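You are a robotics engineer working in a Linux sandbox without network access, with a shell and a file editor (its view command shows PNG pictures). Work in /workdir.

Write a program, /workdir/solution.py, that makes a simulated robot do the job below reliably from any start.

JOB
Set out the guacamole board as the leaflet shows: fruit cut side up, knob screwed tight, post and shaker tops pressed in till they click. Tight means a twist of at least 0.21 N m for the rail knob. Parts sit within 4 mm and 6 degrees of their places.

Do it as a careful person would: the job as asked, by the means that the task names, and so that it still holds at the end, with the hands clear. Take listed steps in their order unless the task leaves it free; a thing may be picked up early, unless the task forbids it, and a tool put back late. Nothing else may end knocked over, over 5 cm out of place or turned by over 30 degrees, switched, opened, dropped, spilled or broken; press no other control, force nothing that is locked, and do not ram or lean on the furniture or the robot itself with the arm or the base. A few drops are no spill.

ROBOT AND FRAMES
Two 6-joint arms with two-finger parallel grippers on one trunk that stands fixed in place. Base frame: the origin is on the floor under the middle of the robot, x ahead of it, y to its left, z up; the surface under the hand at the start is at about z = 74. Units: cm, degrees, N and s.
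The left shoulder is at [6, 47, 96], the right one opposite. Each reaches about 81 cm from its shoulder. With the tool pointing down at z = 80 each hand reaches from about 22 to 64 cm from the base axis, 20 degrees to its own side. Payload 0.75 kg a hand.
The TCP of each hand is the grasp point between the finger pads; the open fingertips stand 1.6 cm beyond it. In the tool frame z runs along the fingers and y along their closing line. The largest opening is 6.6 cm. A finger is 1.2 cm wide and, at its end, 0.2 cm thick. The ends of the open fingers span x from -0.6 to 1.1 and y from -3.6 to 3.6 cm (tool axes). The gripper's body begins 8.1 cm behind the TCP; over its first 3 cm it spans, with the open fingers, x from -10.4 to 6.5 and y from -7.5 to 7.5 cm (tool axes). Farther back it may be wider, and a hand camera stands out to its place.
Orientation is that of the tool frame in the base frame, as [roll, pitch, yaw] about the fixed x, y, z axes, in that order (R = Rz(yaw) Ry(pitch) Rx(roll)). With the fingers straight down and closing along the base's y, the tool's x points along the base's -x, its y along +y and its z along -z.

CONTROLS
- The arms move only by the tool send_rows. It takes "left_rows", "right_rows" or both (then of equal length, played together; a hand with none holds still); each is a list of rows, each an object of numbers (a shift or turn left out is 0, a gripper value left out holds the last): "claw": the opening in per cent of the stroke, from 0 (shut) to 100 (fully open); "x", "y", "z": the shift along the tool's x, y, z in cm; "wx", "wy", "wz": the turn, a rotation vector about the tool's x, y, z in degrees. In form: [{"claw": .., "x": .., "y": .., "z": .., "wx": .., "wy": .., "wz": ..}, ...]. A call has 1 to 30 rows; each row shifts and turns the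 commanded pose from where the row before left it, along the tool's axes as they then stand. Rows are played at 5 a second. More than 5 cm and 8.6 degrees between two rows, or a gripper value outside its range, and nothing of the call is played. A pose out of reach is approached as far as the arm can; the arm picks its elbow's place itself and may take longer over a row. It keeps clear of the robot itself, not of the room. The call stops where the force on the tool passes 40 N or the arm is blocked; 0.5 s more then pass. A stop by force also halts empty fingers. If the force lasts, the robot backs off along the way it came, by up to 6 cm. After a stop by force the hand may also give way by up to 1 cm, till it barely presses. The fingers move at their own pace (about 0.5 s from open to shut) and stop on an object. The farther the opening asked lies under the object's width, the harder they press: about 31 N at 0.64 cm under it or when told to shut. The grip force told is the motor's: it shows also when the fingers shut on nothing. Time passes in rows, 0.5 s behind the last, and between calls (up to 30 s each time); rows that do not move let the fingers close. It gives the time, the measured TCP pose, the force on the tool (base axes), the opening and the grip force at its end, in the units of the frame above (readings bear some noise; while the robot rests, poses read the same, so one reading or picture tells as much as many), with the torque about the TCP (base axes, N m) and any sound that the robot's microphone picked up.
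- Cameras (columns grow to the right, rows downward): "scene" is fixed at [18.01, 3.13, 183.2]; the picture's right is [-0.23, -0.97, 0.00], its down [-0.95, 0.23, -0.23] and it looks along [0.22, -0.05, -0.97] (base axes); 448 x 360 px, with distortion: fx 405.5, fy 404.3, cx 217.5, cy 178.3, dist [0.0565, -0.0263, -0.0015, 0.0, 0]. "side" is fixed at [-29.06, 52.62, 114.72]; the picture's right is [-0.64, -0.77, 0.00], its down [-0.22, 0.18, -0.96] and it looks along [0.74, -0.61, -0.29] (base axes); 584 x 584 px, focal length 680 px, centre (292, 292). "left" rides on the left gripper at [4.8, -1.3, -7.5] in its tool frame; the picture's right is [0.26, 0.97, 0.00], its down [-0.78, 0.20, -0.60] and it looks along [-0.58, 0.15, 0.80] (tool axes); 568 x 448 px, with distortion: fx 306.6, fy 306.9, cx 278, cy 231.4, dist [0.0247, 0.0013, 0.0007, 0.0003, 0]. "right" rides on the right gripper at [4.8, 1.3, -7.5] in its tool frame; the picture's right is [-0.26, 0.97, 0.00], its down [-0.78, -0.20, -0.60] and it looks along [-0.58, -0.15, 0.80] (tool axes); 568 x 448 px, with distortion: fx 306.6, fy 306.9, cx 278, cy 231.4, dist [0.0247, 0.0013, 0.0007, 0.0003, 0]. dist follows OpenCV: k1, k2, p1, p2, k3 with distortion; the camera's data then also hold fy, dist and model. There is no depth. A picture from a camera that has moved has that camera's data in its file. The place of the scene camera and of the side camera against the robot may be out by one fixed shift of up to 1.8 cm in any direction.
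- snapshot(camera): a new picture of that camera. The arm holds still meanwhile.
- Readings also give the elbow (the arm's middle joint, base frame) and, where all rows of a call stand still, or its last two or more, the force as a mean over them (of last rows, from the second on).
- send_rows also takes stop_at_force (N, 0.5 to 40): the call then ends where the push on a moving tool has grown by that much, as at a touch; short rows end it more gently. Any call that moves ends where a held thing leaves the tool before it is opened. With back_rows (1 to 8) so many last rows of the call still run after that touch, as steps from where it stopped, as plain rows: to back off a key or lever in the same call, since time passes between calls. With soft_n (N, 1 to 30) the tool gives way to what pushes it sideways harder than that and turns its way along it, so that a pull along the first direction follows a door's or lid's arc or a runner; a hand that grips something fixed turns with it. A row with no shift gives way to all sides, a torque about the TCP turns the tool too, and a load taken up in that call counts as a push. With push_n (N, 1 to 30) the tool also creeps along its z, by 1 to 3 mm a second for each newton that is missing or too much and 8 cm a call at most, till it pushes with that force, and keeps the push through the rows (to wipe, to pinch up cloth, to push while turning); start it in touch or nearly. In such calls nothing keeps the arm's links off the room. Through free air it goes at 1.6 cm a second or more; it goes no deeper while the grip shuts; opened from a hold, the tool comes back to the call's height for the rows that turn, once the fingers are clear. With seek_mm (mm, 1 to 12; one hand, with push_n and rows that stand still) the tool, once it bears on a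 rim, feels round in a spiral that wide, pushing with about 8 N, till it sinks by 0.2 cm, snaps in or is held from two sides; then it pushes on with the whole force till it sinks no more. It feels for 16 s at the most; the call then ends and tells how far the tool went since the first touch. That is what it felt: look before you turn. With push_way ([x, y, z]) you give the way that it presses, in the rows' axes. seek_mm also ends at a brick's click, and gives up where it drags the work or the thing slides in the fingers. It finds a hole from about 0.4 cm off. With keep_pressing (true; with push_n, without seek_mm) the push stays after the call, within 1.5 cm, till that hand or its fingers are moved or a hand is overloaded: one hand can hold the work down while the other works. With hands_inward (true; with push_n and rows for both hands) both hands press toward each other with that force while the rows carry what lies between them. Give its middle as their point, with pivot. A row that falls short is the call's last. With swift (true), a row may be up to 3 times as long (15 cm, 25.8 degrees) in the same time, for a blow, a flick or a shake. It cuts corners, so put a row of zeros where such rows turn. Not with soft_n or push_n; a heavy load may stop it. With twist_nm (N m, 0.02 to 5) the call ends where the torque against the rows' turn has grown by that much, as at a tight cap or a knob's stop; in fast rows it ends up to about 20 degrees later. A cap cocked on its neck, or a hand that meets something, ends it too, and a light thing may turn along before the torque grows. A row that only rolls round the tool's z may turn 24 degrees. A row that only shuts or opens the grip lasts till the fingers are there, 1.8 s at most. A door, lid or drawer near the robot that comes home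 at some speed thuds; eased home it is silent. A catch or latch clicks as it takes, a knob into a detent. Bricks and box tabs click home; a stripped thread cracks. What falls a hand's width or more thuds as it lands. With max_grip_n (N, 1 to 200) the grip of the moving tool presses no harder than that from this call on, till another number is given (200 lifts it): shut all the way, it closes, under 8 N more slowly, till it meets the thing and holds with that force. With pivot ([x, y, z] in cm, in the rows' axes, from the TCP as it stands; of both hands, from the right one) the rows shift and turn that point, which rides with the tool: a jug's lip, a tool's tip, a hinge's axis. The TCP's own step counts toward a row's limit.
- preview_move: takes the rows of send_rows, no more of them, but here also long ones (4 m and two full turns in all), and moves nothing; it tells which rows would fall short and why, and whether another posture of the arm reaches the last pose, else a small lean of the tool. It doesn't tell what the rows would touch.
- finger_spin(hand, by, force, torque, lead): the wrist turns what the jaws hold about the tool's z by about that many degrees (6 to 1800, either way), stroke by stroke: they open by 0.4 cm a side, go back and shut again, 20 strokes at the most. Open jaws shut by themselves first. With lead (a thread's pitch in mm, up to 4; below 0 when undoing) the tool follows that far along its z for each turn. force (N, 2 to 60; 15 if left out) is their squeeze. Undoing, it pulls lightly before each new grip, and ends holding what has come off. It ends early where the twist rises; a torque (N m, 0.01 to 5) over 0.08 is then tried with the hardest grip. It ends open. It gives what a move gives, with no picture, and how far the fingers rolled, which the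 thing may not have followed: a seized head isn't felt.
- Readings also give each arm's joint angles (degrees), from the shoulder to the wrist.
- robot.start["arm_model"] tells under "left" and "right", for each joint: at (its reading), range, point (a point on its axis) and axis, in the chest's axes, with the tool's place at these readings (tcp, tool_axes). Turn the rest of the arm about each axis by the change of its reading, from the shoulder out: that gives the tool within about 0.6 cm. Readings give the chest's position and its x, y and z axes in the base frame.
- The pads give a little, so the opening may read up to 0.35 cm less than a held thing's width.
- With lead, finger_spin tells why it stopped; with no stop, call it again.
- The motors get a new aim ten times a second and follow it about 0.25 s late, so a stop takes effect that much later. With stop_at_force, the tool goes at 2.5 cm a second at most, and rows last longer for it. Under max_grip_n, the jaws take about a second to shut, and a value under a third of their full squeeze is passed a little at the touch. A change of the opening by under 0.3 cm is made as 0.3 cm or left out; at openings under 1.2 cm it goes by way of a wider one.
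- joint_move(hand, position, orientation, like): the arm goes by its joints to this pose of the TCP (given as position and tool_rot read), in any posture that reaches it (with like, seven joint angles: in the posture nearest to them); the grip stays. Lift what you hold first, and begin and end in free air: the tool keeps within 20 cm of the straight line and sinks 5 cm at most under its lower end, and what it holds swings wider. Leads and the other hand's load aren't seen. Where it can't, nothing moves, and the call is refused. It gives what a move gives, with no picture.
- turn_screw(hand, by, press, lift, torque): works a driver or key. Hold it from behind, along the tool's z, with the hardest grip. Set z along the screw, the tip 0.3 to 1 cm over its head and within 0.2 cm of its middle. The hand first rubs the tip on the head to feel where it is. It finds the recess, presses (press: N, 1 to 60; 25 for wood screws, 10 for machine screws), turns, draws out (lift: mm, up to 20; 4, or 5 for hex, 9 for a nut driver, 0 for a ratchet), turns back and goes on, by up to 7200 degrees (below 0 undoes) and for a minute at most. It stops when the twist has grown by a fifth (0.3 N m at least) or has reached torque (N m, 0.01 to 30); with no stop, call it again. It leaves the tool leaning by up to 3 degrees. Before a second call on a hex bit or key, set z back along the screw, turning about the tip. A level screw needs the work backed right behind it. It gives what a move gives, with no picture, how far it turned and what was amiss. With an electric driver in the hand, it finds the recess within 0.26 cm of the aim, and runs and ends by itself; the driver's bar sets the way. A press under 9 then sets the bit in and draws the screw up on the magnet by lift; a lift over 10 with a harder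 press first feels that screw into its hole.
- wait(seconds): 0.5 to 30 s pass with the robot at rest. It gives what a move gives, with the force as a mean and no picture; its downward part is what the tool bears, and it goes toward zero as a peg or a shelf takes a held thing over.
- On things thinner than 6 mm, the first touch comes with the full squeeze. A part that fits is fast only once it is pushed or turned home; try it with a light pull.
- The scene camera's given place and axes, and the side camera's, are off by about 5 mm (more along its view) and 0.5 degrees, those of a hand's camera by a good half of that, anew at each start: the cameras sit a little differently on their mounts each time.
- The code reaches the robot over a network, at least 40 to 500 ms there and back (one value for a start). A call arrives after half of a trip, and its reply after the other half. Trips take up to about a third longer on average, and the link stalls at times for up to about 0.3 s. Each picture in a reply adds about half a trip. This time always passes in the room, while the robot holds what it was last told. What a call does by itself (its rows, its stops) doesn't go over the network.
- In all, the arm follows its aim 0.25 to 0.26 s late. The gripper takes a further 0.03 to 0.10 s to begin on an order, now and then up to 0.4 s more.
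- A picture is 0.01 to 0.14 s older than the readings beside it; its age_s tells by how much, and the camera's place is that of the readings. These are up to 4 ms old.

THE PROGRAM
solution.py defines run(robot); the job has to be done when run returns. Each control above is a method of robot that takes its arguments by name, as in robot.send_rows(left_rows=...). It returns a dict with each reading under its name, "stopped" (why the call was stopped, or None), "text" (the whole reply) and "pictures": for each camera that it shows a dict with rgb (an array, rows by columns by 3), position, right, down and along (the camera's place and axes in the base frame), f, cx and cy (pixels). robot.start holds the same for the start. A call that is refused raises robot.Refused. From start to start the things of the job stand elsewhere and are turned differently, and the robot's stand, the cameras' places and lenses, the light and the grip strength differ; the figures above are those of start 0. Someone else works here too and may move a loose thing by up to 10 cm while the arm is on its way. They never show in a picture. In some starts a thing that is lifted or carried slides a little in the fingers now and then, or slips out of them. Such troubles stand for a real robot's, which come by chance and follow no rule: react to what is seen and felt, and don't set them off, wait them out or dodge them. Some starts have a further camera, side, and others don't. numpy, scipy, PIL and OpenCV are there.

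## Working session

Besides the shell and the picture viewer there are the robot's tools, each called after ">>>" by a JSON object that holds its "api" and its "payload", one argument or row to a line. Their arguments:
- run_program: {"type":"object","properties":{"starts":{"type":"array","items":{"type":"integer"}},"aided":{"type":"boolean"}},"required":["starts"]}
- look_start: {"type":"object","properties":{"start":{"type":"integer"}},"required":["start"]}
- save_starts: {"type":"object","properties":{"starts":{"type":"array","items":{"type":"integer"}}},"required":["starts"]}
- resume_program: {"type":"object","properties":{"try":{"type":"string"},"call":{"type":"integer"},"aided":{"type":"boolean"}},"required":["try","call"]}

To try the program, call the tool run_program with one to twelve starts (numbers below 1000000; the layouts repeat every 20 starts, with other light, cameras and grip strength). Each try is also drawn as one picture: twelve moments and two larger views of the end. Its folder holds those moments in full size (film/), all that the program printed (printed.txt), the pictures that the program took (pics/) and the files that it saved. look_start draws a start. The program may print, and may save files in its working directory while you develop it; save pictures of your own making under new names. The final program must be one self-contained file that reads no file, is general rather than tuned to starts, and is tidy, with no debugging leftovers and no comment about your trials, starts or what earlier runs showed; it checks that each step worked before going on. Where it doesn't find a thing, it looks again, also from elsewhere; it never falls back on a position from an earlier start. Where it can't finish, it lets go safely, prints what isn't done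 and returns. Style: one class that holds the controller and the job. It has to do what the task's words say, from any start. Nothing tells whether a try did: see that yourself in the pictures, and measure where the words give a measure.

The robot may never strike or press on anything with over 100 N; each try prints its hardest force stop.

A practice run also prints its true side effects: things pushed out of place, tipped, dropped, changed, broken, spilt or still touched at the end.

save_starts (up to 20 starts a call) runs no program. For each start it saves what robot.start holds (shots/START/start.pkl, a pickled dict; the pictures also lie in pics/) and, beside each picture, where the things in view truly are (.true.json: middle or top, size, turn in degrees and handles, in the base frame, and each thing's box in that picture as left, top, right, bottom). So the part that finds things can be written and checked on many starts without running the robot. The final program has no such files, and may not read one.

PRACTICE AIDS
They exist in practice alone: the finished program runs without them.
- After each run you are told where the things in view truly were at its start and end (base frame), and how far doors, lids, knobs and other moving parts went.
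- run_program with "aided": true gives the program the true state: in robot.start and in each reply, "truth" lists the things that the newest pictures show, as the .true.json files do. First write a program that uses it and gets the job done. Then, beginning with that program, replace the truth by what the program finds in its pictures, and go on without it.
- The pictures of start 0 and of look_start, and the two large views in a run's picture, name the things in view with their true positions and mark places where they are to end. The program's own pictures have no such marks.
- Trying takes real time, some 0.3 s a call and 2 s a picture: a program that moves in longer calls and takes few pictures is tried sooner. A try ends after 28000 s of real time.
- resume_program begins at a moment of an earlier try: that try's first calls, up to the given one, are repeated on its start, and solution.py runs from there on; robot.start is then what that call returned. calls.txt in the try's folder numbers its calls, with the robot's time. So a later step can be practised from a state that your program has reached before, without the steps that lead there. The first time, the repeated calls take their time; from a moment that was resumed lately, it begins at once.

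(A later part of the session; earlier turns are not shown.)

View /workdir/tmp/a.png

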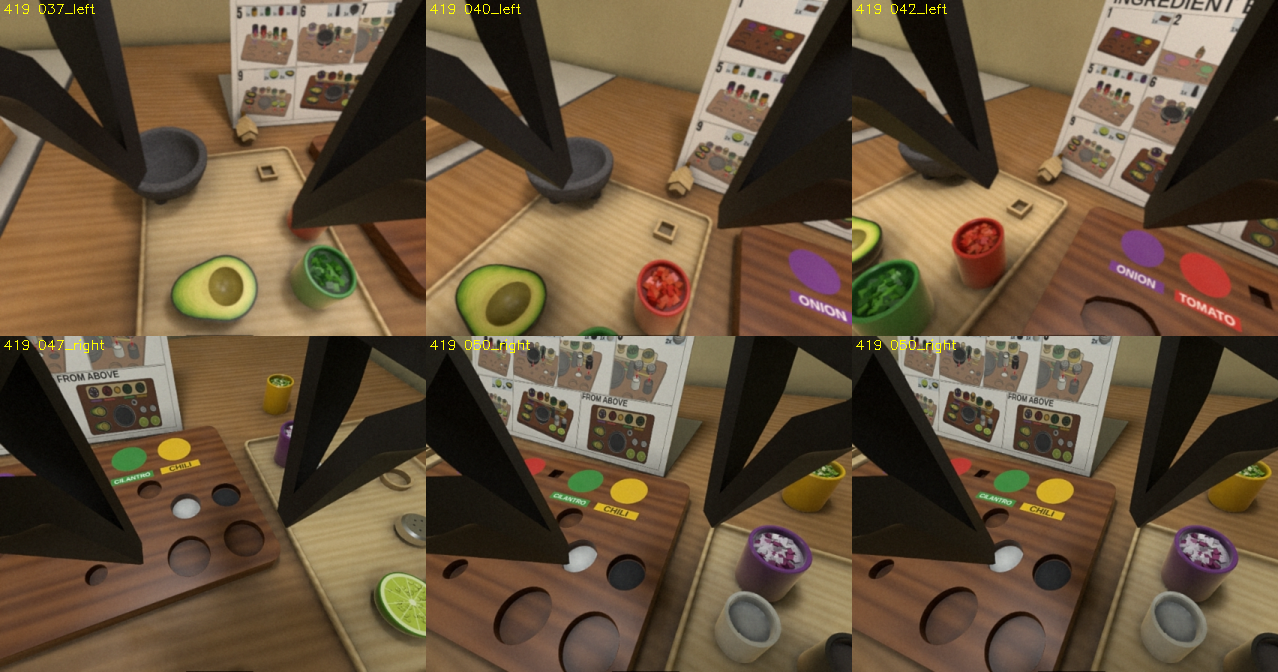

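```bash
cd /workdir && wc -l src/*.py && cat src/e_see.py
```

```text
   132 src/a_geo.py
   269 src/b_shape.py
   139 src/c_vis.py
   403 src/d_ctl.py
    99 src/dev.py
   349 src/e_see.py
    87 src/f_plan.py
   182 src/g_hand.py
   254 src/h_job.py
  1914 total
    # ------------------------------------------------------------ finding the parts

    def known(self, *but):
        return [thing for thing in self.things if thing.pose is not None and thing not in but]

    @staticmethod
    def lose(thing):
        thing.lost_at, thing.pose = thing.pose[:3, 3], None

    def bodies(self, *but):
        """Shape and pose of all that stands on the table."""
        return [(BOARD, self.board())] + [(thing.shape, thing.pose) for thing in self.known(*but)]

    def ground(self, place):
        """The height of the board, tray or table under a place."""
        for shape, pose in self.bodies():
            if shape in (BOARD, TRAY) and (abs(carry(inv(pose), place)[:2]) < shape.corners[:, :2].max(0)).all():
                return TABLE + (THICKNESS if shape is BOARD else TRAY_FLOOR)
        return TABLE

    def unhidden(self, thing, points, eye):
        """Which points of a thing no other thing hides from the eye."""
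        shown = np.ones(len(points), bool)
        if len(points):
            beams = points[:, None] + unit(eye - points)[:, None] * np.geomspace(.15, 16, 22)[:, None]
            for shape, pose in self.bodies(thing):
                local = carry(inv(pose), beams)
                inside = ((local > shape.corners.min(0)) & (local < shape.corners.max(0))).all(2)
                if shape is not TRAY and inside.any():
                    inside[inside] = distance(shape, local[inside]) < 0
                    shown &= ~inside.any(1)
        return shown

    def edges(self, thing, pose, eye):
        points, ways = outline(thing.shape, pose, eye)
        shown = self.unhidden(thing, points, eye)
        return points[shown], ways[shown]

    def measure(self, thing, views, pose, slack, windows=(6, 4, 3, 2, 2)):
        """Fits a thing's model to pictures from a rough pose; its merit tells how well edges and colour agree."""
        found = fit(lambda now, eye: self.edges(thing, now, eye), pose, [(view, view.free) for view in views],
                    slack, middle_of(thing.shape, pose), windows)
        core, likes = carry(found.pose, thing.shape.core), [0]
        for view in views:
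            at = pixels(view, core[self.unhidden(thing, core, view.pose[:3, 3])])
            at = at[sample(view.free, at, cv2.INTER_NEAREST) > 0]
            likes.extend(likeness(sample(view.colour, at) - self.casts[view.camera], thing.paint))
        found.like = np.mean(likes)  #DBG
        found.merit = found.quality * min(1, np.mean(likes) / .4) * found.support / (found.support + 4 + len(views))
        return found

    def candidates(self, thing, views, tiles, poses, count=3):
        """The best matches of a thing, standing in one of the poses, round some places on the table."""
        shape, ranked = thing.shape, []
        shifts = grid(*[span(3, .3) if thing.paint else span(6, .4)] * 2, [0])
        masks = [self.mask_for(view, thing.paint) for view in views]
        likes = [likeness(view.colour - self.casts[view.camera], thing.paint) * mask
                 for view, mask in zip(views, masks)]
        fields = [cv2.GaussianBlur(view.field * view.free[..., None], (0, 0), 2 if view.near else .7) for view in views]
        groups = [list(group) for _, group in groupby(poses, lambda pose: round(pose[2, 3], 1))]
        for tile, group in product(tiles, groups):
            tile = np.r_[tile[:2], TABLE if shape in (TRAY, LEAFLET) else self.ground(tile)]
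            core, sights, colour, weight, shown = carry(group[0], shape.core) + tile, [], 0, .2, 1
            for view, mask, like, field in zip(views, masks, likes, fields):
                if rays(view, tile)[2] > 4 and (not view.near or norm(view.pose[:3, 3] - tile) < 50):
                    share = swept(view, mask, core, shifts).mean(1)
                    if share.any():
                        sights.append((view, field))
                        colour, weight = colour + swept(view, like, core, shifts).mean(1), weight + share
                        shown = shown + swept(view, view.free, core, shifts).mean(1)
            colour = np.minimum(1, colour / weight / .5) * self.vacant(thing, core.mean(0) + shifts)
            for pose in group if colour.max() > .45 else ():
                pose, score = shifted(pose, tile), 0
                for view, field in sights:
                    points, ways = outline(shape, pose, view.pose[:3, 3])
                    some = slice(None, None, 1 + len(points) // 70)
                    score = score + sweep(view, field, points[some], ways[some], shifts)
                score = score / shown * colour
                ranked.append((score.max(), shifted(pose, shifts[score.argmax()])))
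        best = []
        for _, pose in sorted(ranked, key=lambda entry: -entry[0]):
            gaps = np.reshape([difference(pose, other) for other in best], (-1, 6))
            if (norm(gaps / (1, 1, 1, 25, 25, 25), axis=1) > 1).all() and (norm(gaps[:, :3], axis=1) < 9).sum() < 5:
                best.append(pose)
            if len(best) == count:
                break
        return best

    def vacant(self, thing, places):
        """Where a thing's core may be: on the table, before the leaflet, and clear of things of its kind or size."""
        ahead, aside, _ = (places - self.board()[:3, 3]).T
        free = (ahead > 1 - TABLE_FRONT) & (abs(aside) < TABLE_SIDE - 6)
        for sighting in thing.bad_sightings[-3:]:
            free &= norm(places[:, :2] - sighting[:2], axis=1) > 1.2
        for other in self.known(thing):
            if other.shape is LEAFLET and thing.paint:      # its pictures show the parts, too
                behind, aside, _ = carry(inv(other.pose), places).T
                free &= (behind < .5 + distance(thing.shape, thing.shape.core.mean(0))) | (abs(aside) > LEAFLET.radius)
            if other.shape is thing.shape or (thing.paint and other.paint and other.shape is not MORTAR):
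                apart = norm(places[:, :2] - middle_of(other.shape, other.pose)[:2], axis=1)
                free &= apart > .5 * (thing.shape.radius + other.shape.radius)
        return free

    def search(self, thing, views, around=None, reach=15):
        """Looks for a thing in pictures, all over the table or around a place. True if it is found."""
        step = 5.4 if thing.paint else 11
        if around is None:
            tiles = grid(span(28, step), span(55, step), [0]) + self.board()[:3, 3]
        else:
            tiles = grid(span(reach, step), span(reach, step), [0]) + around
        found = []
        for fallen in (False, True):
            for pose in self.candidates(thing, views, tiles, stances(thing.shape, fallen), 50 if fallen else 3):
                close = [view for view in views if not view.near or norm(view.pose[:3, 3] - pose[:3, 3]) < 50]
                tilt = .3 if thing.paint is None else 8 if fallen else 3
                found.append(self.measure(thing, close, pose, [.4, .4, .25, tilt, tilt, 8]))
                found[-1].merit -= .05 * fallen
            found.sort(key=lambda entry: -entry.merit)
            if found and found[0].merit > .5 and thing.lost_at is None:
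                break
        self.last = found  #DBG
        note('search', thing.name, [(round(float(f.merit), 2), round(float(f.like), 2)) for f in found[:3]], found and found[0].pose[:3, 3])  #DBG
        if not found or found[0].merit < .42:
            return False
        thing.pose = levelled(found[0].pose)
        return True

    def feet_scores(self, mortar, view, pose, turns):
        """How well the mortar's feet match a picture, for each of some turns about its axis."""
        field, scores = cv2.GaussianBlur(view.field * view.free[..., None], (0, 0), 1.2), []
        for turn in turns:
            points, ways = self.edges(mortar, pose @ level((0, 0, 0), turn), view.pose[:3, 3])
            low = carry(inv(pose), points)[:, 2] < 1.15
            scores.append((sweep(view, field, points[low], ways[low], np.zeros((1, 3)))[0] - .1) * low.sum())
        return np.array(scores)

    def turned_right(self, thing, view, pose, before):
        """A newly fitted pose. The mortar's bowl tells nothing of its turn, which is taken from its feet or kept."""
        if thing.shape is not MORTAR:
            return pose
        pose, turns = pose @ level((0, 0, 0), -yaw_of(inv(before) @ pose)), span(15, 1)
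        scores = np.convolve(self.feet_scores(thing, view, pose, turns), (.25, .5, .25), 'same') - .03 * abs(turns)
        note('   feet', turns[scores.argmax()], scores.max())  #DBG
        return pose @ level((0, 0, 0), turns[scores.argmax()] * (scores.max() > 1.2))

    def refind(self, thing, views):
        """Measures a thing anew in close pictures, upright unless it clearly leans. True if it is still about there."""
        if not views:
            return False
        shifts, scores = grid(span(1.5, .15), span(1.5, .15), span(.4, .4)), 0
        for view in views:
            points, ways = self.edges(thing, thing.pose, view.pose[:3, 3])
            field = cv2.GaussianBlur(view.field * view.free[..., None], (0, 0), 3)
            scores = scores + sweep(view, field, points, ways, shifts)
        shifts, found = [np.zeros(3), shifts[np.argmax(scores)]], []
        if thing is self.rail and not self.sits(thing):     # its holes look alike
            shifts += [shifts[1] + along * thing.pose[:3, 1] for along in (-9.4, -6.2, 6.2, 9.4)]
        for shift, (pose, tilt) in product(shifts, ((levelled(thing.pose), .3), (thing.pose, 5))):
            one = self.measure(thing, views, shifted(pose, shift), [.4, .4, .15, tilt, tilt, 4], (12, 9, 6, 4, 3, 2, 2))
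            if tilt < 1:
                one.pose = levelled(one.pose)
            one.merit = (one.quality * one.support / (one.support + 4) - .01 * tilt
                         - min(.08, norm((one.pose - thing.pose)[:3, 3] * (.03, .03, .1))))
            found.append(one)
        best = max(found, key=lambda entry: entry.merit)
        note('  refind', thing.name, np.array([f.merit for f in found]), difference(best.pose, thing.pose), 'like', best.like)  #DBG
        if best.merit > .36:
            thing.pose = self.turned_right(thing, views[-1], best.pose, thing.pose)
            trace_things(self, views[-1])  #DBG
        return best.merit > .36

    def hole_shift(self, cup, view):
        """How far a cup's hole lies off its mark (along the board's axes), since the rail has some play."""
        home = shifted(self.board() @ self.rail.place, (0 if self.post.clicked else .15) * UP)
        found = max((self.measure(self.rail, [view], home @ level((0, 0, 0), yaw), [.1, .1, .1, .5, .5, 2])
                     for yaw in span(4, 2)), key=lambda entry: entry.quality)
        if found.quality > .5:
            self.rail.pose = found.pose
        off = inv(home) @ self.rail.pose
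        note('   hole', found.quality, found.support, off[:3, 3], wrap(yaw_of(off), 180), view.anchored); note_truth(self, self.rail); trace_things(self, view)  #DBG
        return np.array([off[0, 3] - np.radians(wrap(yaw_of(off), RAIL.period)) * cup.place[1, 3], off[1, 3], 0])

    def park(self, arm):
        """Takes a hand out of the way; by its joints if that fails or has left the wrist turned over."""
        goal = tool_pose((12, 22 * arm.sign, 98), -50 * arm.sign)
        if norm(difference(goal, self.tool(arm))[:3]) > 5:
            try:
                self.travel(arm, goal, STROKE)
            except InterruptedError:
                self.move(arm, shifted(self.tool(arm), max(96 - self.tool(arm)[2, 3], 1) * UP))
                self.go_by_joints(arm, self.joints_for(arm, goal), self.robot.start)
            if self.reading[arm.side + '_joint angles'][5] < 0:
                note('FLIPPED')  #DBG
                self.go_by_joints(arm, self.joints_for(arm, goal), self.robot.start)

    def view_at(self, arm, pose):
        """A list with the picture from a pose of the hand; it is empty if the hand can't get there."""
        with suppress(InterruptedError):
            self.travel(arm, pose, STROKE)
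            return [self.look(arm)]
        return []

    def look_round(self, thing, place, elevation, away, count):
        """Pictures of a place from about that elevation, from sides where a hand has room and the sight is free."""
        arm = min(self.arms, key=lambda arm: norm(place - SHOULDER[arm.side]))
        tools = np.array([tool_pose((0, 0, 0), yaw, 53 - elevation + extra)
                          for yaw in range(0, 360, 10) for extra in (-8, 0, 8, 16, 24, 32)])
        tools[:, :3, 3] = place - tools[:, :3, :3] @ carry(arm.mount, away * unit(np.array([0, -.15, 1])))
        eyes = (tools @ arm.mount)[:, :3, 3]
        sides, leeway = unit(eyes - place), self.leeway(arm, tools)
        room = -self.intrusion(self.relief(), tools, hand_points(STROKE))[:, -1]
        costs = (np.exp(-leeway.clip(0) / 5) + 4 * abs(np.arcsin(sides[:, 2]) - np.radians(elevation))
                 + abs(joints_of(arm.side, tools) - joints_of(arm.side, self.tool(arm))).max(1) / 150
                 + NEVER * ((leeway < 1) | (room < 1.3)))
        around = place + np.c_[circle(2, count=6), [.3] * 6]
        for k in np.flatnonzero(costs < NEVER):
            costs[k] -= 3 * self.unhidden(thing, around, eyes[k]).mean()
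        views = []
        self.park(self.arms[arm is self.left])
        for _ in range(count + 2):
            best = costs.argmin()
            if len(views) == count or costs[best] > NEVER / 2:
                break
            views += self.view_at(arm, tools[best])
            costs += 3 * np.exp(-(norm(sides - sides[best], axis=1) / .6)**2)
        return views

    def find_feet(self, mortar):
        """Finds how the mortar is turned; its feet only show from low down."""
        turns, scores = np.arange(-60, 60, 2), 0
        for view in self.look_round(mortar, carry(mortar.pose, UP), 20, 21, 2):
            if self.refind(mortar, [view]):
                unturned = mortar.pose @ level((0, 0, 0), -yaw_of(mortar.pose))
                scores = scores + self.feet_scores(mortar, view, unturned, turns)
                mortar.pose = unturned @ level((0, 0, 0), turns[scores.argmax()])
                note('feet', turns[scores.argmax()], scores[::3].round())  #DBG
                trace_things(self, view)  #DBG
        if np.isscalar(scores):
            self.lose(mortar)

    def find_mouth(self, jar):
        """Finds which end of a fallen cup or pot is open: it shows more edges than the plain bottom does."""
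        middle, disc = middle_of(jar.shape, jar.pose), [circle(jar.shape.radius * k / 8) for k in range(2, 7)]
        busy = {0: [PLAIN], jar.shape.height: [PLAIN]}
        for view, end in product(self.look_round(jar, middle, 35, 19, 4), busy):
            points, eye = carry(jar.pose, np.pad(np.vstack(disc), ((0, 0), (0, 1))) + end * UP), view.pose[:3, 3]
            if unit(points.mean(0) - middle) @ unit(eye - points.mean(0)) > .4:
                at = pixels(view, points[self.unhidden(jar, points, eye)])
                busy[end].extend(norm(sample(view.field, at[sample(view.free, at, cv2.INTER_NEAREST) > 0]), axis=1))
        note('MOUTH', [(len(b), round(float(np.mean(b)), 2)) for b in busy.values()])  #DBG
        if np.mean(busy[0]) > np.mean(busy[jar.shape.height]):
            jar.pose = jar.pose @ pose_of(jar.shape.height * UP, (0, 180, 0))

    def scene_view(self):
        """A picture from the fixed camera, with the hands out of its way."""
        for arm in self.arms:
            self.park(arm)
        picture = self.picture('scene')
        view = make_view(picture, 'scene')
        if self.scene_pose is not None:
            view.pose = self.scene_pose
        trace_view(self, view, picture, None)  #DBG
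        return view

    def glance(self):
        """Sees from above whether the board or a waiting part has been moved, and finds it anew if so."""
        view = self.scene_view()
        found = self.fit_board(view, self.board()[:3, 3], [self.board()], [.5, .5, .01, .01, .01, 2], (3, 3, 2, 2))
        note('glance board', found.quality, found.change)  #DBG
        board = found.pose if found.quality > .35 else self.find_board(view)
        if board is not None and norm(difference(board, self.board())[[0, 1, 5]] / (.8, .8, 2.5)) > 1:
            self.shift_board(np.r_[board[:2, 3], yaw_of(board), self.errors[3:]])
            self.doubt[:3, :3] += np.diag([.5, .5, 1.])**2
        changes, self.scene_colours = norm(view.colour - self.scene_colours, axis=2), view.colour
        note('glance', [(t.name, round(float(x), 2)) for t in self.known() if not t.done and t.place is not None and (x := sample(changes, pixels(view, carry(t.pose, t.shape.points))).mean()) > .06])  #DBG
        for thing in self.steps:
            if thing.pose is not None and not thing.done:
                if sample(changes, pixels(view, carry(thing.pose, thing.shape.points))).mean() > .13:
                    self.inspect(thing)
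                    if thing.pose is None:
                        self.hunt(thing)

    def tour(self, arm, viewpoints, shift=(0, 0, 0), turn=0):
        """One hand's pictures from some of its viewpoints, shifted and turned."""
        self.park(self.arms[arm is self.left])
        views = []
        for *place, yaw, lean in viewpoints:
            place = carry(self.board(), np.add(place, shift) * (1, arm.sign, 1))
            poses = [tool_pose(place, (yaw + turn) * arm.sign, lean + extra) for extra in range(0, 40, 5)]
            for pose in [pose for pose in poses if self.leeway(arm, pose) > 5][:1]:
                views += self.view_at(arm, pose)
        return views

    def overview(self, shift=(0, 0, 0), turn=0):
        """Pictures of the whole table from both hands."""
        views = self.tour(self.right, VIEWPOINTS, shift, turn) + self.tour(self.left, VIEWPOINTS, shift, turn)
        for view in views:
            if view.anchored:
                view.pose = self.board() @ inv(view.board) @ view.pose
            else:
                view.pose = self.modelled(view.arm, view.read, self.errors) @ view.arm.mount
        return views

    def hunt(self, thing):
        """Looks again for a thing, from ever more sides: round its last place, then all over. True if it is found."""
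        if thing.lost_at is not None:
            place = np.r_[thing.lost_at[:2], self.ground(thing.lost_at) + 2]
            if self.search(thing, self.look_round(thing, place, 55, 30, 3) + [self.scene_view()], place, 16):
                return True
        for shift, turn in (((5, 0, -2), 25), ((2, 6, 0), -25)):
            if self.search(thing, self.overview(shift, turn) + [self.scene_view()]):
                return True
            thing.bad_sightings.clear()
        return False

    def find_casts(self, views):
        """Finds each camera's colour cast from the trays' floors."""
        floors = [carry(thing.pose, grid(span(14, 1), span(10, 1), [TRAY_FLOOR]))
                  for thing in self.known() if thing.shape is TRAY]
        for camera in self.casts:
            colours = []
            for view, floor in product([view for view in views if view.camera == camera], floors):
                at = pixels(view, floor)
                colours.extend(sample(view.colour, at[sample(view.free, at, cv2.INTER_NEAREST) > 0]))
            if len(colours) > 200:
                self.casts[camera] = np.float32((np.median(colours, 0) - TRAY_PAINT) * (0, 1, 1))
        note('casts', self.casts)  #DBG

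    def survey(self):
        """Finds the board, gauges both arms against it, and finds the parts."""
        first = {camera: make_view(picture, camera) for camera, picture in self.robot.start['pictures'].items()}
        for arm in self.arms:
            self.rest(arm)
            self.park(arm)
            if not self.find_mount(arm, first.pop(arm.side)):
                self.find_mount(arm, make_view(self.picture(arm.side), arm.side))
        scene = self.scene_view()
        board = next((pose for pose in map(self.find_board, (scene, *first.values())) if pose is not None), None)
        if board is None:
            raise InterruptedError('no camera shows the board')
        self.errors[:3] = *board[:2, 3], yaw_of(board)
        views = self.overview() + [scene]
        self.scene_pose = scene.pose = self.board() @ inv(board) @ scene.pose
        for thing in self.things:
            if self.search(thing, views) and thing.shape is TRAY:
                self.find_casts(views)
        scene.entry.update(pose=scene.pose, board=self.board()); trace_things(self, scene)  #DBG
        self.scene_colours, self.rail_home = scene.colour, self.rail.pose
```

```bash
cd /workdir && cat src/b_shape.py
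```

```text
# ---------------------------------------------------------------- shapes of the parts

def circle(radius=1., centre=(0, 0), count=36):
    angles = np.arange(count) * 2 * np.pi / count
    return centre + radius * np.c_[np.cos(angles), np.sin(angles)]


def oblong(half_x=1., half_y=1., centre=(0, 0), corner=0.):
    angles = np.radians(np.linspace(0, 90, 7) if corner else [45])
    return centre + np.vstack([
        np.multiply(signs, (half_x - corner, half_y - corner))
        + corner * np.c_[np.cos(angles + k * np.pi / 2), np.sin(angles + k * np.pi / 2)]
        for k, signs in enumerate(((1, 1), (-1, 1), (-1, -1), (1, -1)))])


def egg(half_x, half_y, centre=(0, 0), taper=.23, fullness=.1):
    """An avocado's outline, with the pointed end toward +y."""
    x, y = circle(count=48).T
    return centre + np.c_[half_x * x * (1 - taper * y + fullness * y * y), half_y * y]


def spread(starts, ends, spacing):
    """Points spread evenly along segments, with each one's direction and segment number."""
    counts = np.maximum(1, np.round(norm(ends - starts, axis=1) / spacing)).astype(int)
    which = np.repeat(np.arange(len(starts)), counts)
    share = np.concatenate([(np.arange(n) + .5) / n for n in counts])[:, None]
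    return starts[which] + share * (ends - starts)[which], unit(ends - starts)[which], which


def piece(section, *profile, at=(0, 0)):
    """A convex section that is scaled by a profile of (scale, height) pairs."""
    scales, heights = np.array(profile, float).T
    sides = unit(np.roll(section, -1, 0) - section) @ np.array([[0, -1], [1, 0]])
    rings = np.array([np.c_[at + s * section, np.full(len(section), z)] for s, z in profile])
    return Record(at=np.array(at), scales=scales, heights=heights, rings=rings, sides=sides,
                  extents=(sides * section).sum(1), round=np.ptp(norm(section, axis=1)) < 1e-6 and len(section) > 8)


def lip(radius, height, rounding=.14):
    """The end of a profile with a rounded upper edge."""
    return (radius - rounding, height - rounding) + circle(rounding, count=12)[:4]


def solid(*pieces, hollows=(), marks=(), spacing=.35, core=None, **facts):
    """A part's model: its pieces and hollows, the lines marked on its top, and all edges that may show.

    Its core is some points inside it, at which a picture shows the part's colour from any side.
    """
    edges = []
    for p in pieces:
        onward = np.roll(p.rings, -1, 1)
        faces = unit(np.cross(onward[:-1] - p.rings[:-1], p.rings[1:] - p.rings[:-1]))
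        lid = np.broadcast_to(UP, faces[:1].shape)
        stack = np.concatenate([-lid, faces, lid])
        for group in ((p.rings, onward, stack[:-1], stack[1:]),
                      (p.rings[:-1], p.rings[1:], faces, np.roll(faces, 1, 1))):
            starts, ends, one, other = (g.reshape(-1, 3) for g in group)
            points, ways, which = spread(starts, ends, spacing)
            edges.append(np.stack([points, ways, one[which], other[which]]))
    height = max(p.heights[-1] for p in pieces)
    for mark in marks:
        ring = np.c_[mark, np.full(len(mark), height)]
        points, ways, _ = spread(ring, np.roll(ring, -1, 0), min(spacing, .45))
        edges.append(np.stack([points, ways, UP + 0 * ways, UP + 0 * ways]))
    points, ways, one, other = np.concatenate(edges, 1)
    corners = np.vstack([p.rings[:, ::1 + len(p.sides) // 18].reshape(-1, 3) for p in pieces])
    if core is None:
        core = .6 * corners[::1 + len(corners) // 17] + .24 * height * UP
    return Record(pieces=pieces, hollows=hollows, points=points, ways=ways, one=one, other=other,
                  height=height, corners=corners, core=core,
                  sharp=((one * other).sum(1) < .8) | (one[:, 2] * other[:, 2] == 1),
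                  radius=norm(corners[:, :2], axis=1).max(), **facts)


def piece_distance(p, points):
    flat, z = points[..., :2] - p.at, points[..., 2]
    scale = np.interp(z, p.heights, p.scales)
    if p.round:
        aside = np.hypot(flat[..., 0], flat[..., 1]) - scale
    else:
        aside = (flat @ p.sides.T - scale[..., None] * p.extents).max(-1)
    above = np.maximum(z - p.heights[-1], p.heights[0] - z)
    return np.hypot(np.maximum(aside, 0), np.maximum(above, 0)) + np.minimum(np.maximum(aside, above), 0)


def distance(shape, points):
    """How far points (in the part's frame) lie outside the part; below zero inside."""
    outside = np.min([piece_distance(p, points) for p in shape.pieces], 0)
    return np.max([outside] + [-piece_distance(p, points) for p in shape.hollows], 0)


def outline(shape, pose, eye):
    """Points and directions of the edges that show from the eye."""
    sight = unit(carry(inv(pose), eye) - shape.points)
    one, other = (sight * shape.one).sum(1) > 0, (sight * shape.other).sum(1) > 0
    shown = np.flatnonzero((one != other) | (shape.sharp & one))
    if len(shape.pieces) > 1:
        rays = shape.points[shown, None] + sight[shown, None] * np.geomspace(.08, 5, 14)[:, None]
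        shown = shown[distance(shape, rays).min(1) > -.02]
    ways = np.where(shape.sharp[shown, None], shape.ways[shown],
                    unit(np.cross(shape.one[shown] + shape.other[shown], sight[shown])))
    return carry(pose, shape.points[shown]), ways @ pose[:3, :3].T


def holds(width, point, leans=range(-150, 151, 5), yaws=(0,), depth=.7, cant=0., cost=0.):
    """Ways to pinch a part at a point that lies some depth behind the fingertips, as tool poses in its frame."""
    return [Record(width=width, cost=cost,
                   pose=level(point, yaw) @ pose_of(turn=(cant, 0, 0)) @ tool_pose((0, 0, 0), 0, lean)
                   @ pose_of(depth * UP - FINGERTIP)) for lean in leans for yaw in yaws]


def spare_holds(width, *heights):
    """Holds from all sides at some heights of a part, for when it has fallen over."""
    return [hold for z in heights for hold in holds(width, (0, 0, z), range(-180, 180, 10), depth=.5, cost=10)]


FINGERTIP = np.array([.3, 0., 1.55])
TABLE, TRAY_FLOOR, THICKNESS = 74., .5, 2.35
TABLE_FRONT, TABLE_SIDE = 25., 59.                      # from the board's middle; walls and furniture lie beyond
RAIL_X, RAIL_Z = 7.8, 2.2
CUP_Y = {'onion cup': 10.9, 'tomato cup': 4.7, 'cilantro cup': -4.7, 'chili cup': -10.9}
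POT_AT = {'salt pot': (-2.2, -10.), 'pepper pot': (-2.2, -15.)}
LIME_AT = ((-8.2, -8.8), (-8.2, -14.8))
AVOCADO_AT = ((-.8, 11.25), (-8., 11.25))
PESTLE_AT, MORTAR_AT = (1.6, -6.4), (-4.2, 0.)
FLAT_SPOTS = ((1.5, -1.5), (1.5, 1.5), (1.5, 4.8), (-8.8, 4.3), (-8.6, -3.8), (-4.8, 6.3))
FEET = -circle(3., count=3)
ROUND, SQUARE = circle(), oblong()

BOARD = solid(
    piece(oblong(11.48, 18, corner=1.6), (1, -2.2), (1, 0)), spacing=1.,
    marks=[circle(2.3, (RAIL_X, y)) for y in CUP_Y.values()] + [oblong(.55, 2.6, (4.1, y)) for y in CUP_Y.values()]
    + [oblong(.83, .83, (RAIL_X, 0)), circle(1.47, PESTLE_AT, 28)]
    + [circle(1.77, at) for at in POT_AT.values()] + [circle(2.16, at) for at in LIME_AT]
    + [circle(1, MORTAR_AT + foot, 24) for foot in FEET] + [egg(2.2, 3.3, at) for at in AVOCADO_AT])
RAIL = solid(piece(oblong(2.9, 14, corner=1.2), (1, 0), (1, 1.2)), spacing=.5, period=180, mass=.08,
             marks=[circle(2.27, (0, y)) for y in CUP_Y.values()] + [oblong(.85, .85)],
             hollows=[piece(ROUND, (2.27, -9), (2.27, 9), at=(0, y)) for y in CUP_Y.values()])
POST = solid(piece(SQUARE, (.7, 0), (.8, .1), (.8, 1)), piece(SQUARE, (1.21, 1), (1.21, 3.2)),
             piece(SQUARE, (.8, 3.2), (.8, 4.2), (.65, 4.37)),
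             piece(circle(count=16), (.39, 4.37), (.39, 5.62), (.3, 5.72)),
             core=np.c_[circle(.12, count=8), (5.1, 5.45) * 4], spacing=.25, period=90, mass=.02)
KNOB = solid(piece(ROUND, (1.26, 0), (1.26, .3), (.7, .6)), piece(ROUND, (.7, .6), (.7, 2.05)),
             piece(ROUND, (1.5, 2.05), (1.5, 3.4), (1.23, 3.7)),
             core=np.c_[circle(.7, count=12), (2.2, 3.) * 6], spacing=.25, period=0, mass=.05)
CUP = solid(piece(ROUND, (2., 0), (2.17, .17), *lip(2.17, 5.2)), marks=[circle(1.95)],
            core=np.c_[circle(1.1, count=12), (1, 2) * 6], period=0, mass=.06)
MORTAR = solid(piece(circle(count=60), (2.38, 1.26), (4.26, 2.33), (5.02, 3.91), (5.35, 5.66), (5.21, 5.88)),
               *[piece(circle(count=16), (.63, 0), (.8, .25), (.8, 1.1), (.8, 2.1), at=foot) for foot in FEET],
               marks=[circle(4.42, count=60)], spacing=.45, period=120, mass=.4)
PESTLE = solid(piece(ROUND, (.8, 0), (1.25, .3), (1.42, .7), (.92, 6.5), (.8, 6.8), (.4, 7)),
               core=np.c_[circle(.5, count=8), (2.5, 3.5) * 4], period=0, mass=.07)
POT = solid(piece(ROUND, (1.58, 0), (1.68, .1), (1.71, 4.2)), marks=[circle(1.42)], period=0, mass=.04)
TOP = solid(piece(ROUND, (1.35, 0), (1.35, .7)), piece(ROUND, (1.73, .7), (1.75, 1.6), (1.52, 2)), period=0, mass=.02)
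LIME = solid(piece(ROUND, (1.1, 0), (1.8, .65), (2.23, 1.45), *lip(2.47, 2.78)), marks=[circle(2.08)],
             period=0, mass=.04)
AVOCADO = solid(piece(egg(2.52, 3.88, taper=.27, fullness=.12), (.42, 0), (.72, .65), (.9, 1.45), (1, 2.7)),
                marks=[circle(1.58, (0, -1), 28)], spacing=.45, period=360, mass=.07)
TRAY = solid(piece(oblong(15.5, 11.5, corner=1.5), (1, 0), (1, 1.1)), marks=[oblong(15, 11, corner=1)],
             hollows=[piece(oblong(14.9, 10.9), (1, TRAY_FLOOR), (1, 30))], spacing=1.2, period=180)
LEAFLET = solid(piece(oblong(.15, 21.1), (1, 0), (1, 29.8)), spacing=1.5, period=360)

# How each part may be held, and with how many newtons.
HOLDS = {
    RAIL: (31, holds(5.1, (0, 0, .95), range(0, 41, 5), depth=.4) + holds(5.8, (0, 0, .95), range(0, 46, 5), (90,), .4)
           + [hold for y in (7.84, -7.84) for hold in holds(1.9, (0, y, .95), range(0, 61, 5), depth=.4, cost=2)]),
    POST: (31, holds(2.4, (0, 0, 2.5)) + holds(.75, (0, 0, 5.3), range(-120, 121, 10), range(0, 90, 15), .5, cost=4)
           + holds(3., (0, 0, 2.), range(-150, 151, 10), (45,), cost=8)),
    KNOB: (31, holds(2.9, (0, 0, 3.)) + spare_holds(2.9, 2.6)),
    CUP: (31, holds(4.3, (0, 0, 4.65), range(-40, 41, 5)) + holds(4.3, (0, 0, 4.65), range(-70, 71, 5), cost=1)
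          + spare_holds(4.3, .8, 2.6, 4.4)),
    MORTAR: (31, [hold for turn in range(10, 61, 10) for side in (1, -1)      # with one foot in the camera's view
                  for hold in holds(1.1, rot((0, 0, turn * side)) @ (0, 4.65 * side, 5), range(25, 46, 5),
                                    (turn * side,), 1.4, -14 * side)]),
    PESTLE: (31, holds(2., (0, 0, 5.6), depth=1.) + spare_holds(2.3, 3.5)),
    POT: (31, holds(3.3, (0, 0, 3.4), depth=1.) + spare_holds(3.3, .7, 2.)),
    TOP: (31, holds(3.45, (0, 0, 1.6), depth=.6) + spare_holds(3.45, 1.15)),
    LIME: (4, holds(5., (0, 0, 2.6), depth=1.2)),
    AVOCADO: (4, holds(5.2, (0, -.8, 2.6), yaws=(90, -90), depth=1.3)
              + [hold for cant in (16, -16)
                 for hold in holds(5., (0, -.8, 2.6), range(-60, 61, 10), (90, -90), 1.7, cant, 6)])}

# Cuts through a finger: z, least and most x, and its inner and outer y from the fingertip's face.
FINGER = np.array([[1.55, -.16, .82, 0, .26], [-2, -1.43, 1.54, .36, 1.78], [-3, -1.8, 1.75, .46, 2.25],
                   [-4.4, -2.3, 2., .6, 3.5], [-6, -2.8, 2.3, .75, 3.6]])
CAMERA_MOUNT = {'left': pose_of((4.82, -1.27, -7.5), (-31.13, -24., 72.4)),
                'right': pose_of((4.82, 1.27, -7.5), (-25.66, -33.4, 100.78))}


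def grasps_of(shape):
    """A part's holds from all sides that look alike: tables of tool poses in its frame, of widths and of costs."""
    sides = [level((0, 0, 0), yaw) for yaw in range(0, 360, shape.period or 10)]
    return [np.array([[value(hold, side) for side in sides] for hold in HOLDS[shape][1]])
            for value in (lambda hold, side: side @ hold.pose, lambda hold, _: hold.width, lambda hold, _: hold.cost)]


def finger_cuts(width):
    """The corners of both fingers' cuts in the tool frame: finger, cut, corner, xyz."""
    return np.array([[[(x, sign * (width / 2 + y), z) for x in xs for y in ys]
                      for z, xs, ys in ((c[0], c[1:3], c[3:]) for c in FINGER)] for sign in (1, -1)])


def hand_points(width):
    """Points all over the hand in the tool frame, fingers first."""
    cuts = finger_cuts(width)
    fingers = spread(cuts[:, :-1].reshape(-1, 3), cuts[:, 1:].reshape(-1, 3), .8)[0]
    return np.vstack([cuts[:, 0].reshape(-1, 3), fingers, grid((-3.2, 3.2), span(7.6, 1.9), (-7.7, -11)),
                      grid((-10.8, -7, 6.9), span(3.2, 1.6), (-7.7, -11)), grid((5.2,), span(2.6, 1.3), (-6.3,)),
                      grid((-4, 4), (-4, 0, 4), (-15, -19, -23))])


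def finger_edges(width):
    lines = np.array([[(.811, .014, 1.54), (-.153, .014, 1.54)], [(-.153, .014, 1.54), (-2.136, .561, -4)],
                      [(.811, .252, 1.54), (1.538, 1.773, -2)]]) + (0, width / 2, 0)
    lines = np.vstack([lines, lines * (1, -1, 1)])
    return spread(lines[:, 0], lines[:, 1], .15)[:2]


# The things on the table, each with its lightness and two hues.
THINGS = (('leaflet', LEAFLET, None), ('tray', TRAY, None), ('tray', TRAY, None), ('rail', RAIL, None),
          ('mortar', MORTAR, (-.42, .04, .04)), ('onion cup', CUP, (-.25, .45, -.06)),
          ('tomato cup', CUP, (-.36, .85, .53)), ('cilantro cup', CUP, (-.42, -.3, .35)),
          ('lime', LIME, (.39, -.06, .42)), ('lime', LIME, (.39, -.06, .42)),
          ('avocado', AVOCADO, (.16, .04, .5)), ('avocado', AVOCADO, (.16, .04, .5)),
          ('chili cup', CUP, (-.28, .36, .95)), ('knob', KNOB, (.15, .25, .72)),
          ('pestle', PESTLE, (-.54, .06, .08)), ('pepper pot', POT, (-.6, .1, .13)),
          ('salt pot', POT, (.47, .05, .06)), ('shaker top', TOP, (.3, .04, .05)),
          ('shaker top', TOP, (.3, .04, .05)), ('post', POST, (-.25, .32, .75)))
TRAY_PAINT = (0, .17, .31)

# The leaflet's steps: the part, what it builds on, its place on the board, and how far above that it meets a rim.
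STEPS = (('post', None, (RAIL_X, 0, -1), [1]),
         ('rail', 'post', (RAIL_X, 0, RAIL_Z), [2.5, 1.15]),
         ('knob', 'rail', (RAIL_X, 0, 4.15), [.4]),
         *[(name, 'knob', (RAIL_X, y, 0), [RAIL_Z + RAIL.height]) for name, y in CUP_Y.items()],
         ('mortar', None, (*MORTAR_AT, -1), [.9]),
         ('pestle', None, (*PESTLE_AT, -1), [.9]),
         *[(name, None, (*at, -1), [1]) for name, at in POT_AT.items()],
         *[('shaker top', name, (*at, 2.5), [.7]) for name, at in POT_AT.items()],
         *[('lime', None, (*at, -1), [.1]) for at in LIME_AT],
         *[('avocado', None, (*at, -1), [.1]) for at in AVOCADO_AT])


def stances(shape, fallen=False):
    """The ways a thing may stand, or lie, on a surface at the origin."""
    if shape in (LEAFLET, TRAY):
        return [level((0, 0, 0), yaw) @ pose_of(turn=(0, 30 * (shape is LEAFLET), 0)) for yaw in span(15, 2.5)]
    if shape is RAIL:
        return [level((0, 0, 0), yaw) for yaw in span(90, 3) if (abs(yaw) > 15) == fallen]
    if not fallen:
        return [level((0, 0, 0), yaw) for yaw in np.arange(0, shape.period or 1, 15)]
    overturned = [pose_of(shape.height * UP, (0, 180, 0))] * (shape in (KNOB, TOP, MORTAR))
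    return overturned + tipped(shape, 90, 12) + tipped(shape, 72 if shape.height > 1.5 * shape.radius else 35, 12)


def tipped(shape, tilt, step):
    """A thing's poses on a surface at the origin when it is tipped by an angle, to sides that lie a step apart."""
    poses = [pose_of(turn=(0, tilt, 0)) @ level(-shape.core.mean(0) * UP, roll) for roll in {0, shape.period / 2}]
    return [level((0, 0, -lowest(shape, pose)), yaw) @ pose for pose in poses for yaw in range(0, 360, step)]


def lowest(shape, pose):
    return carry(pose, shape.corners)[:, 2].min()


def middle_of(shape, pose):
    return carry(pose, (0, 0, shape.height / 2))
```

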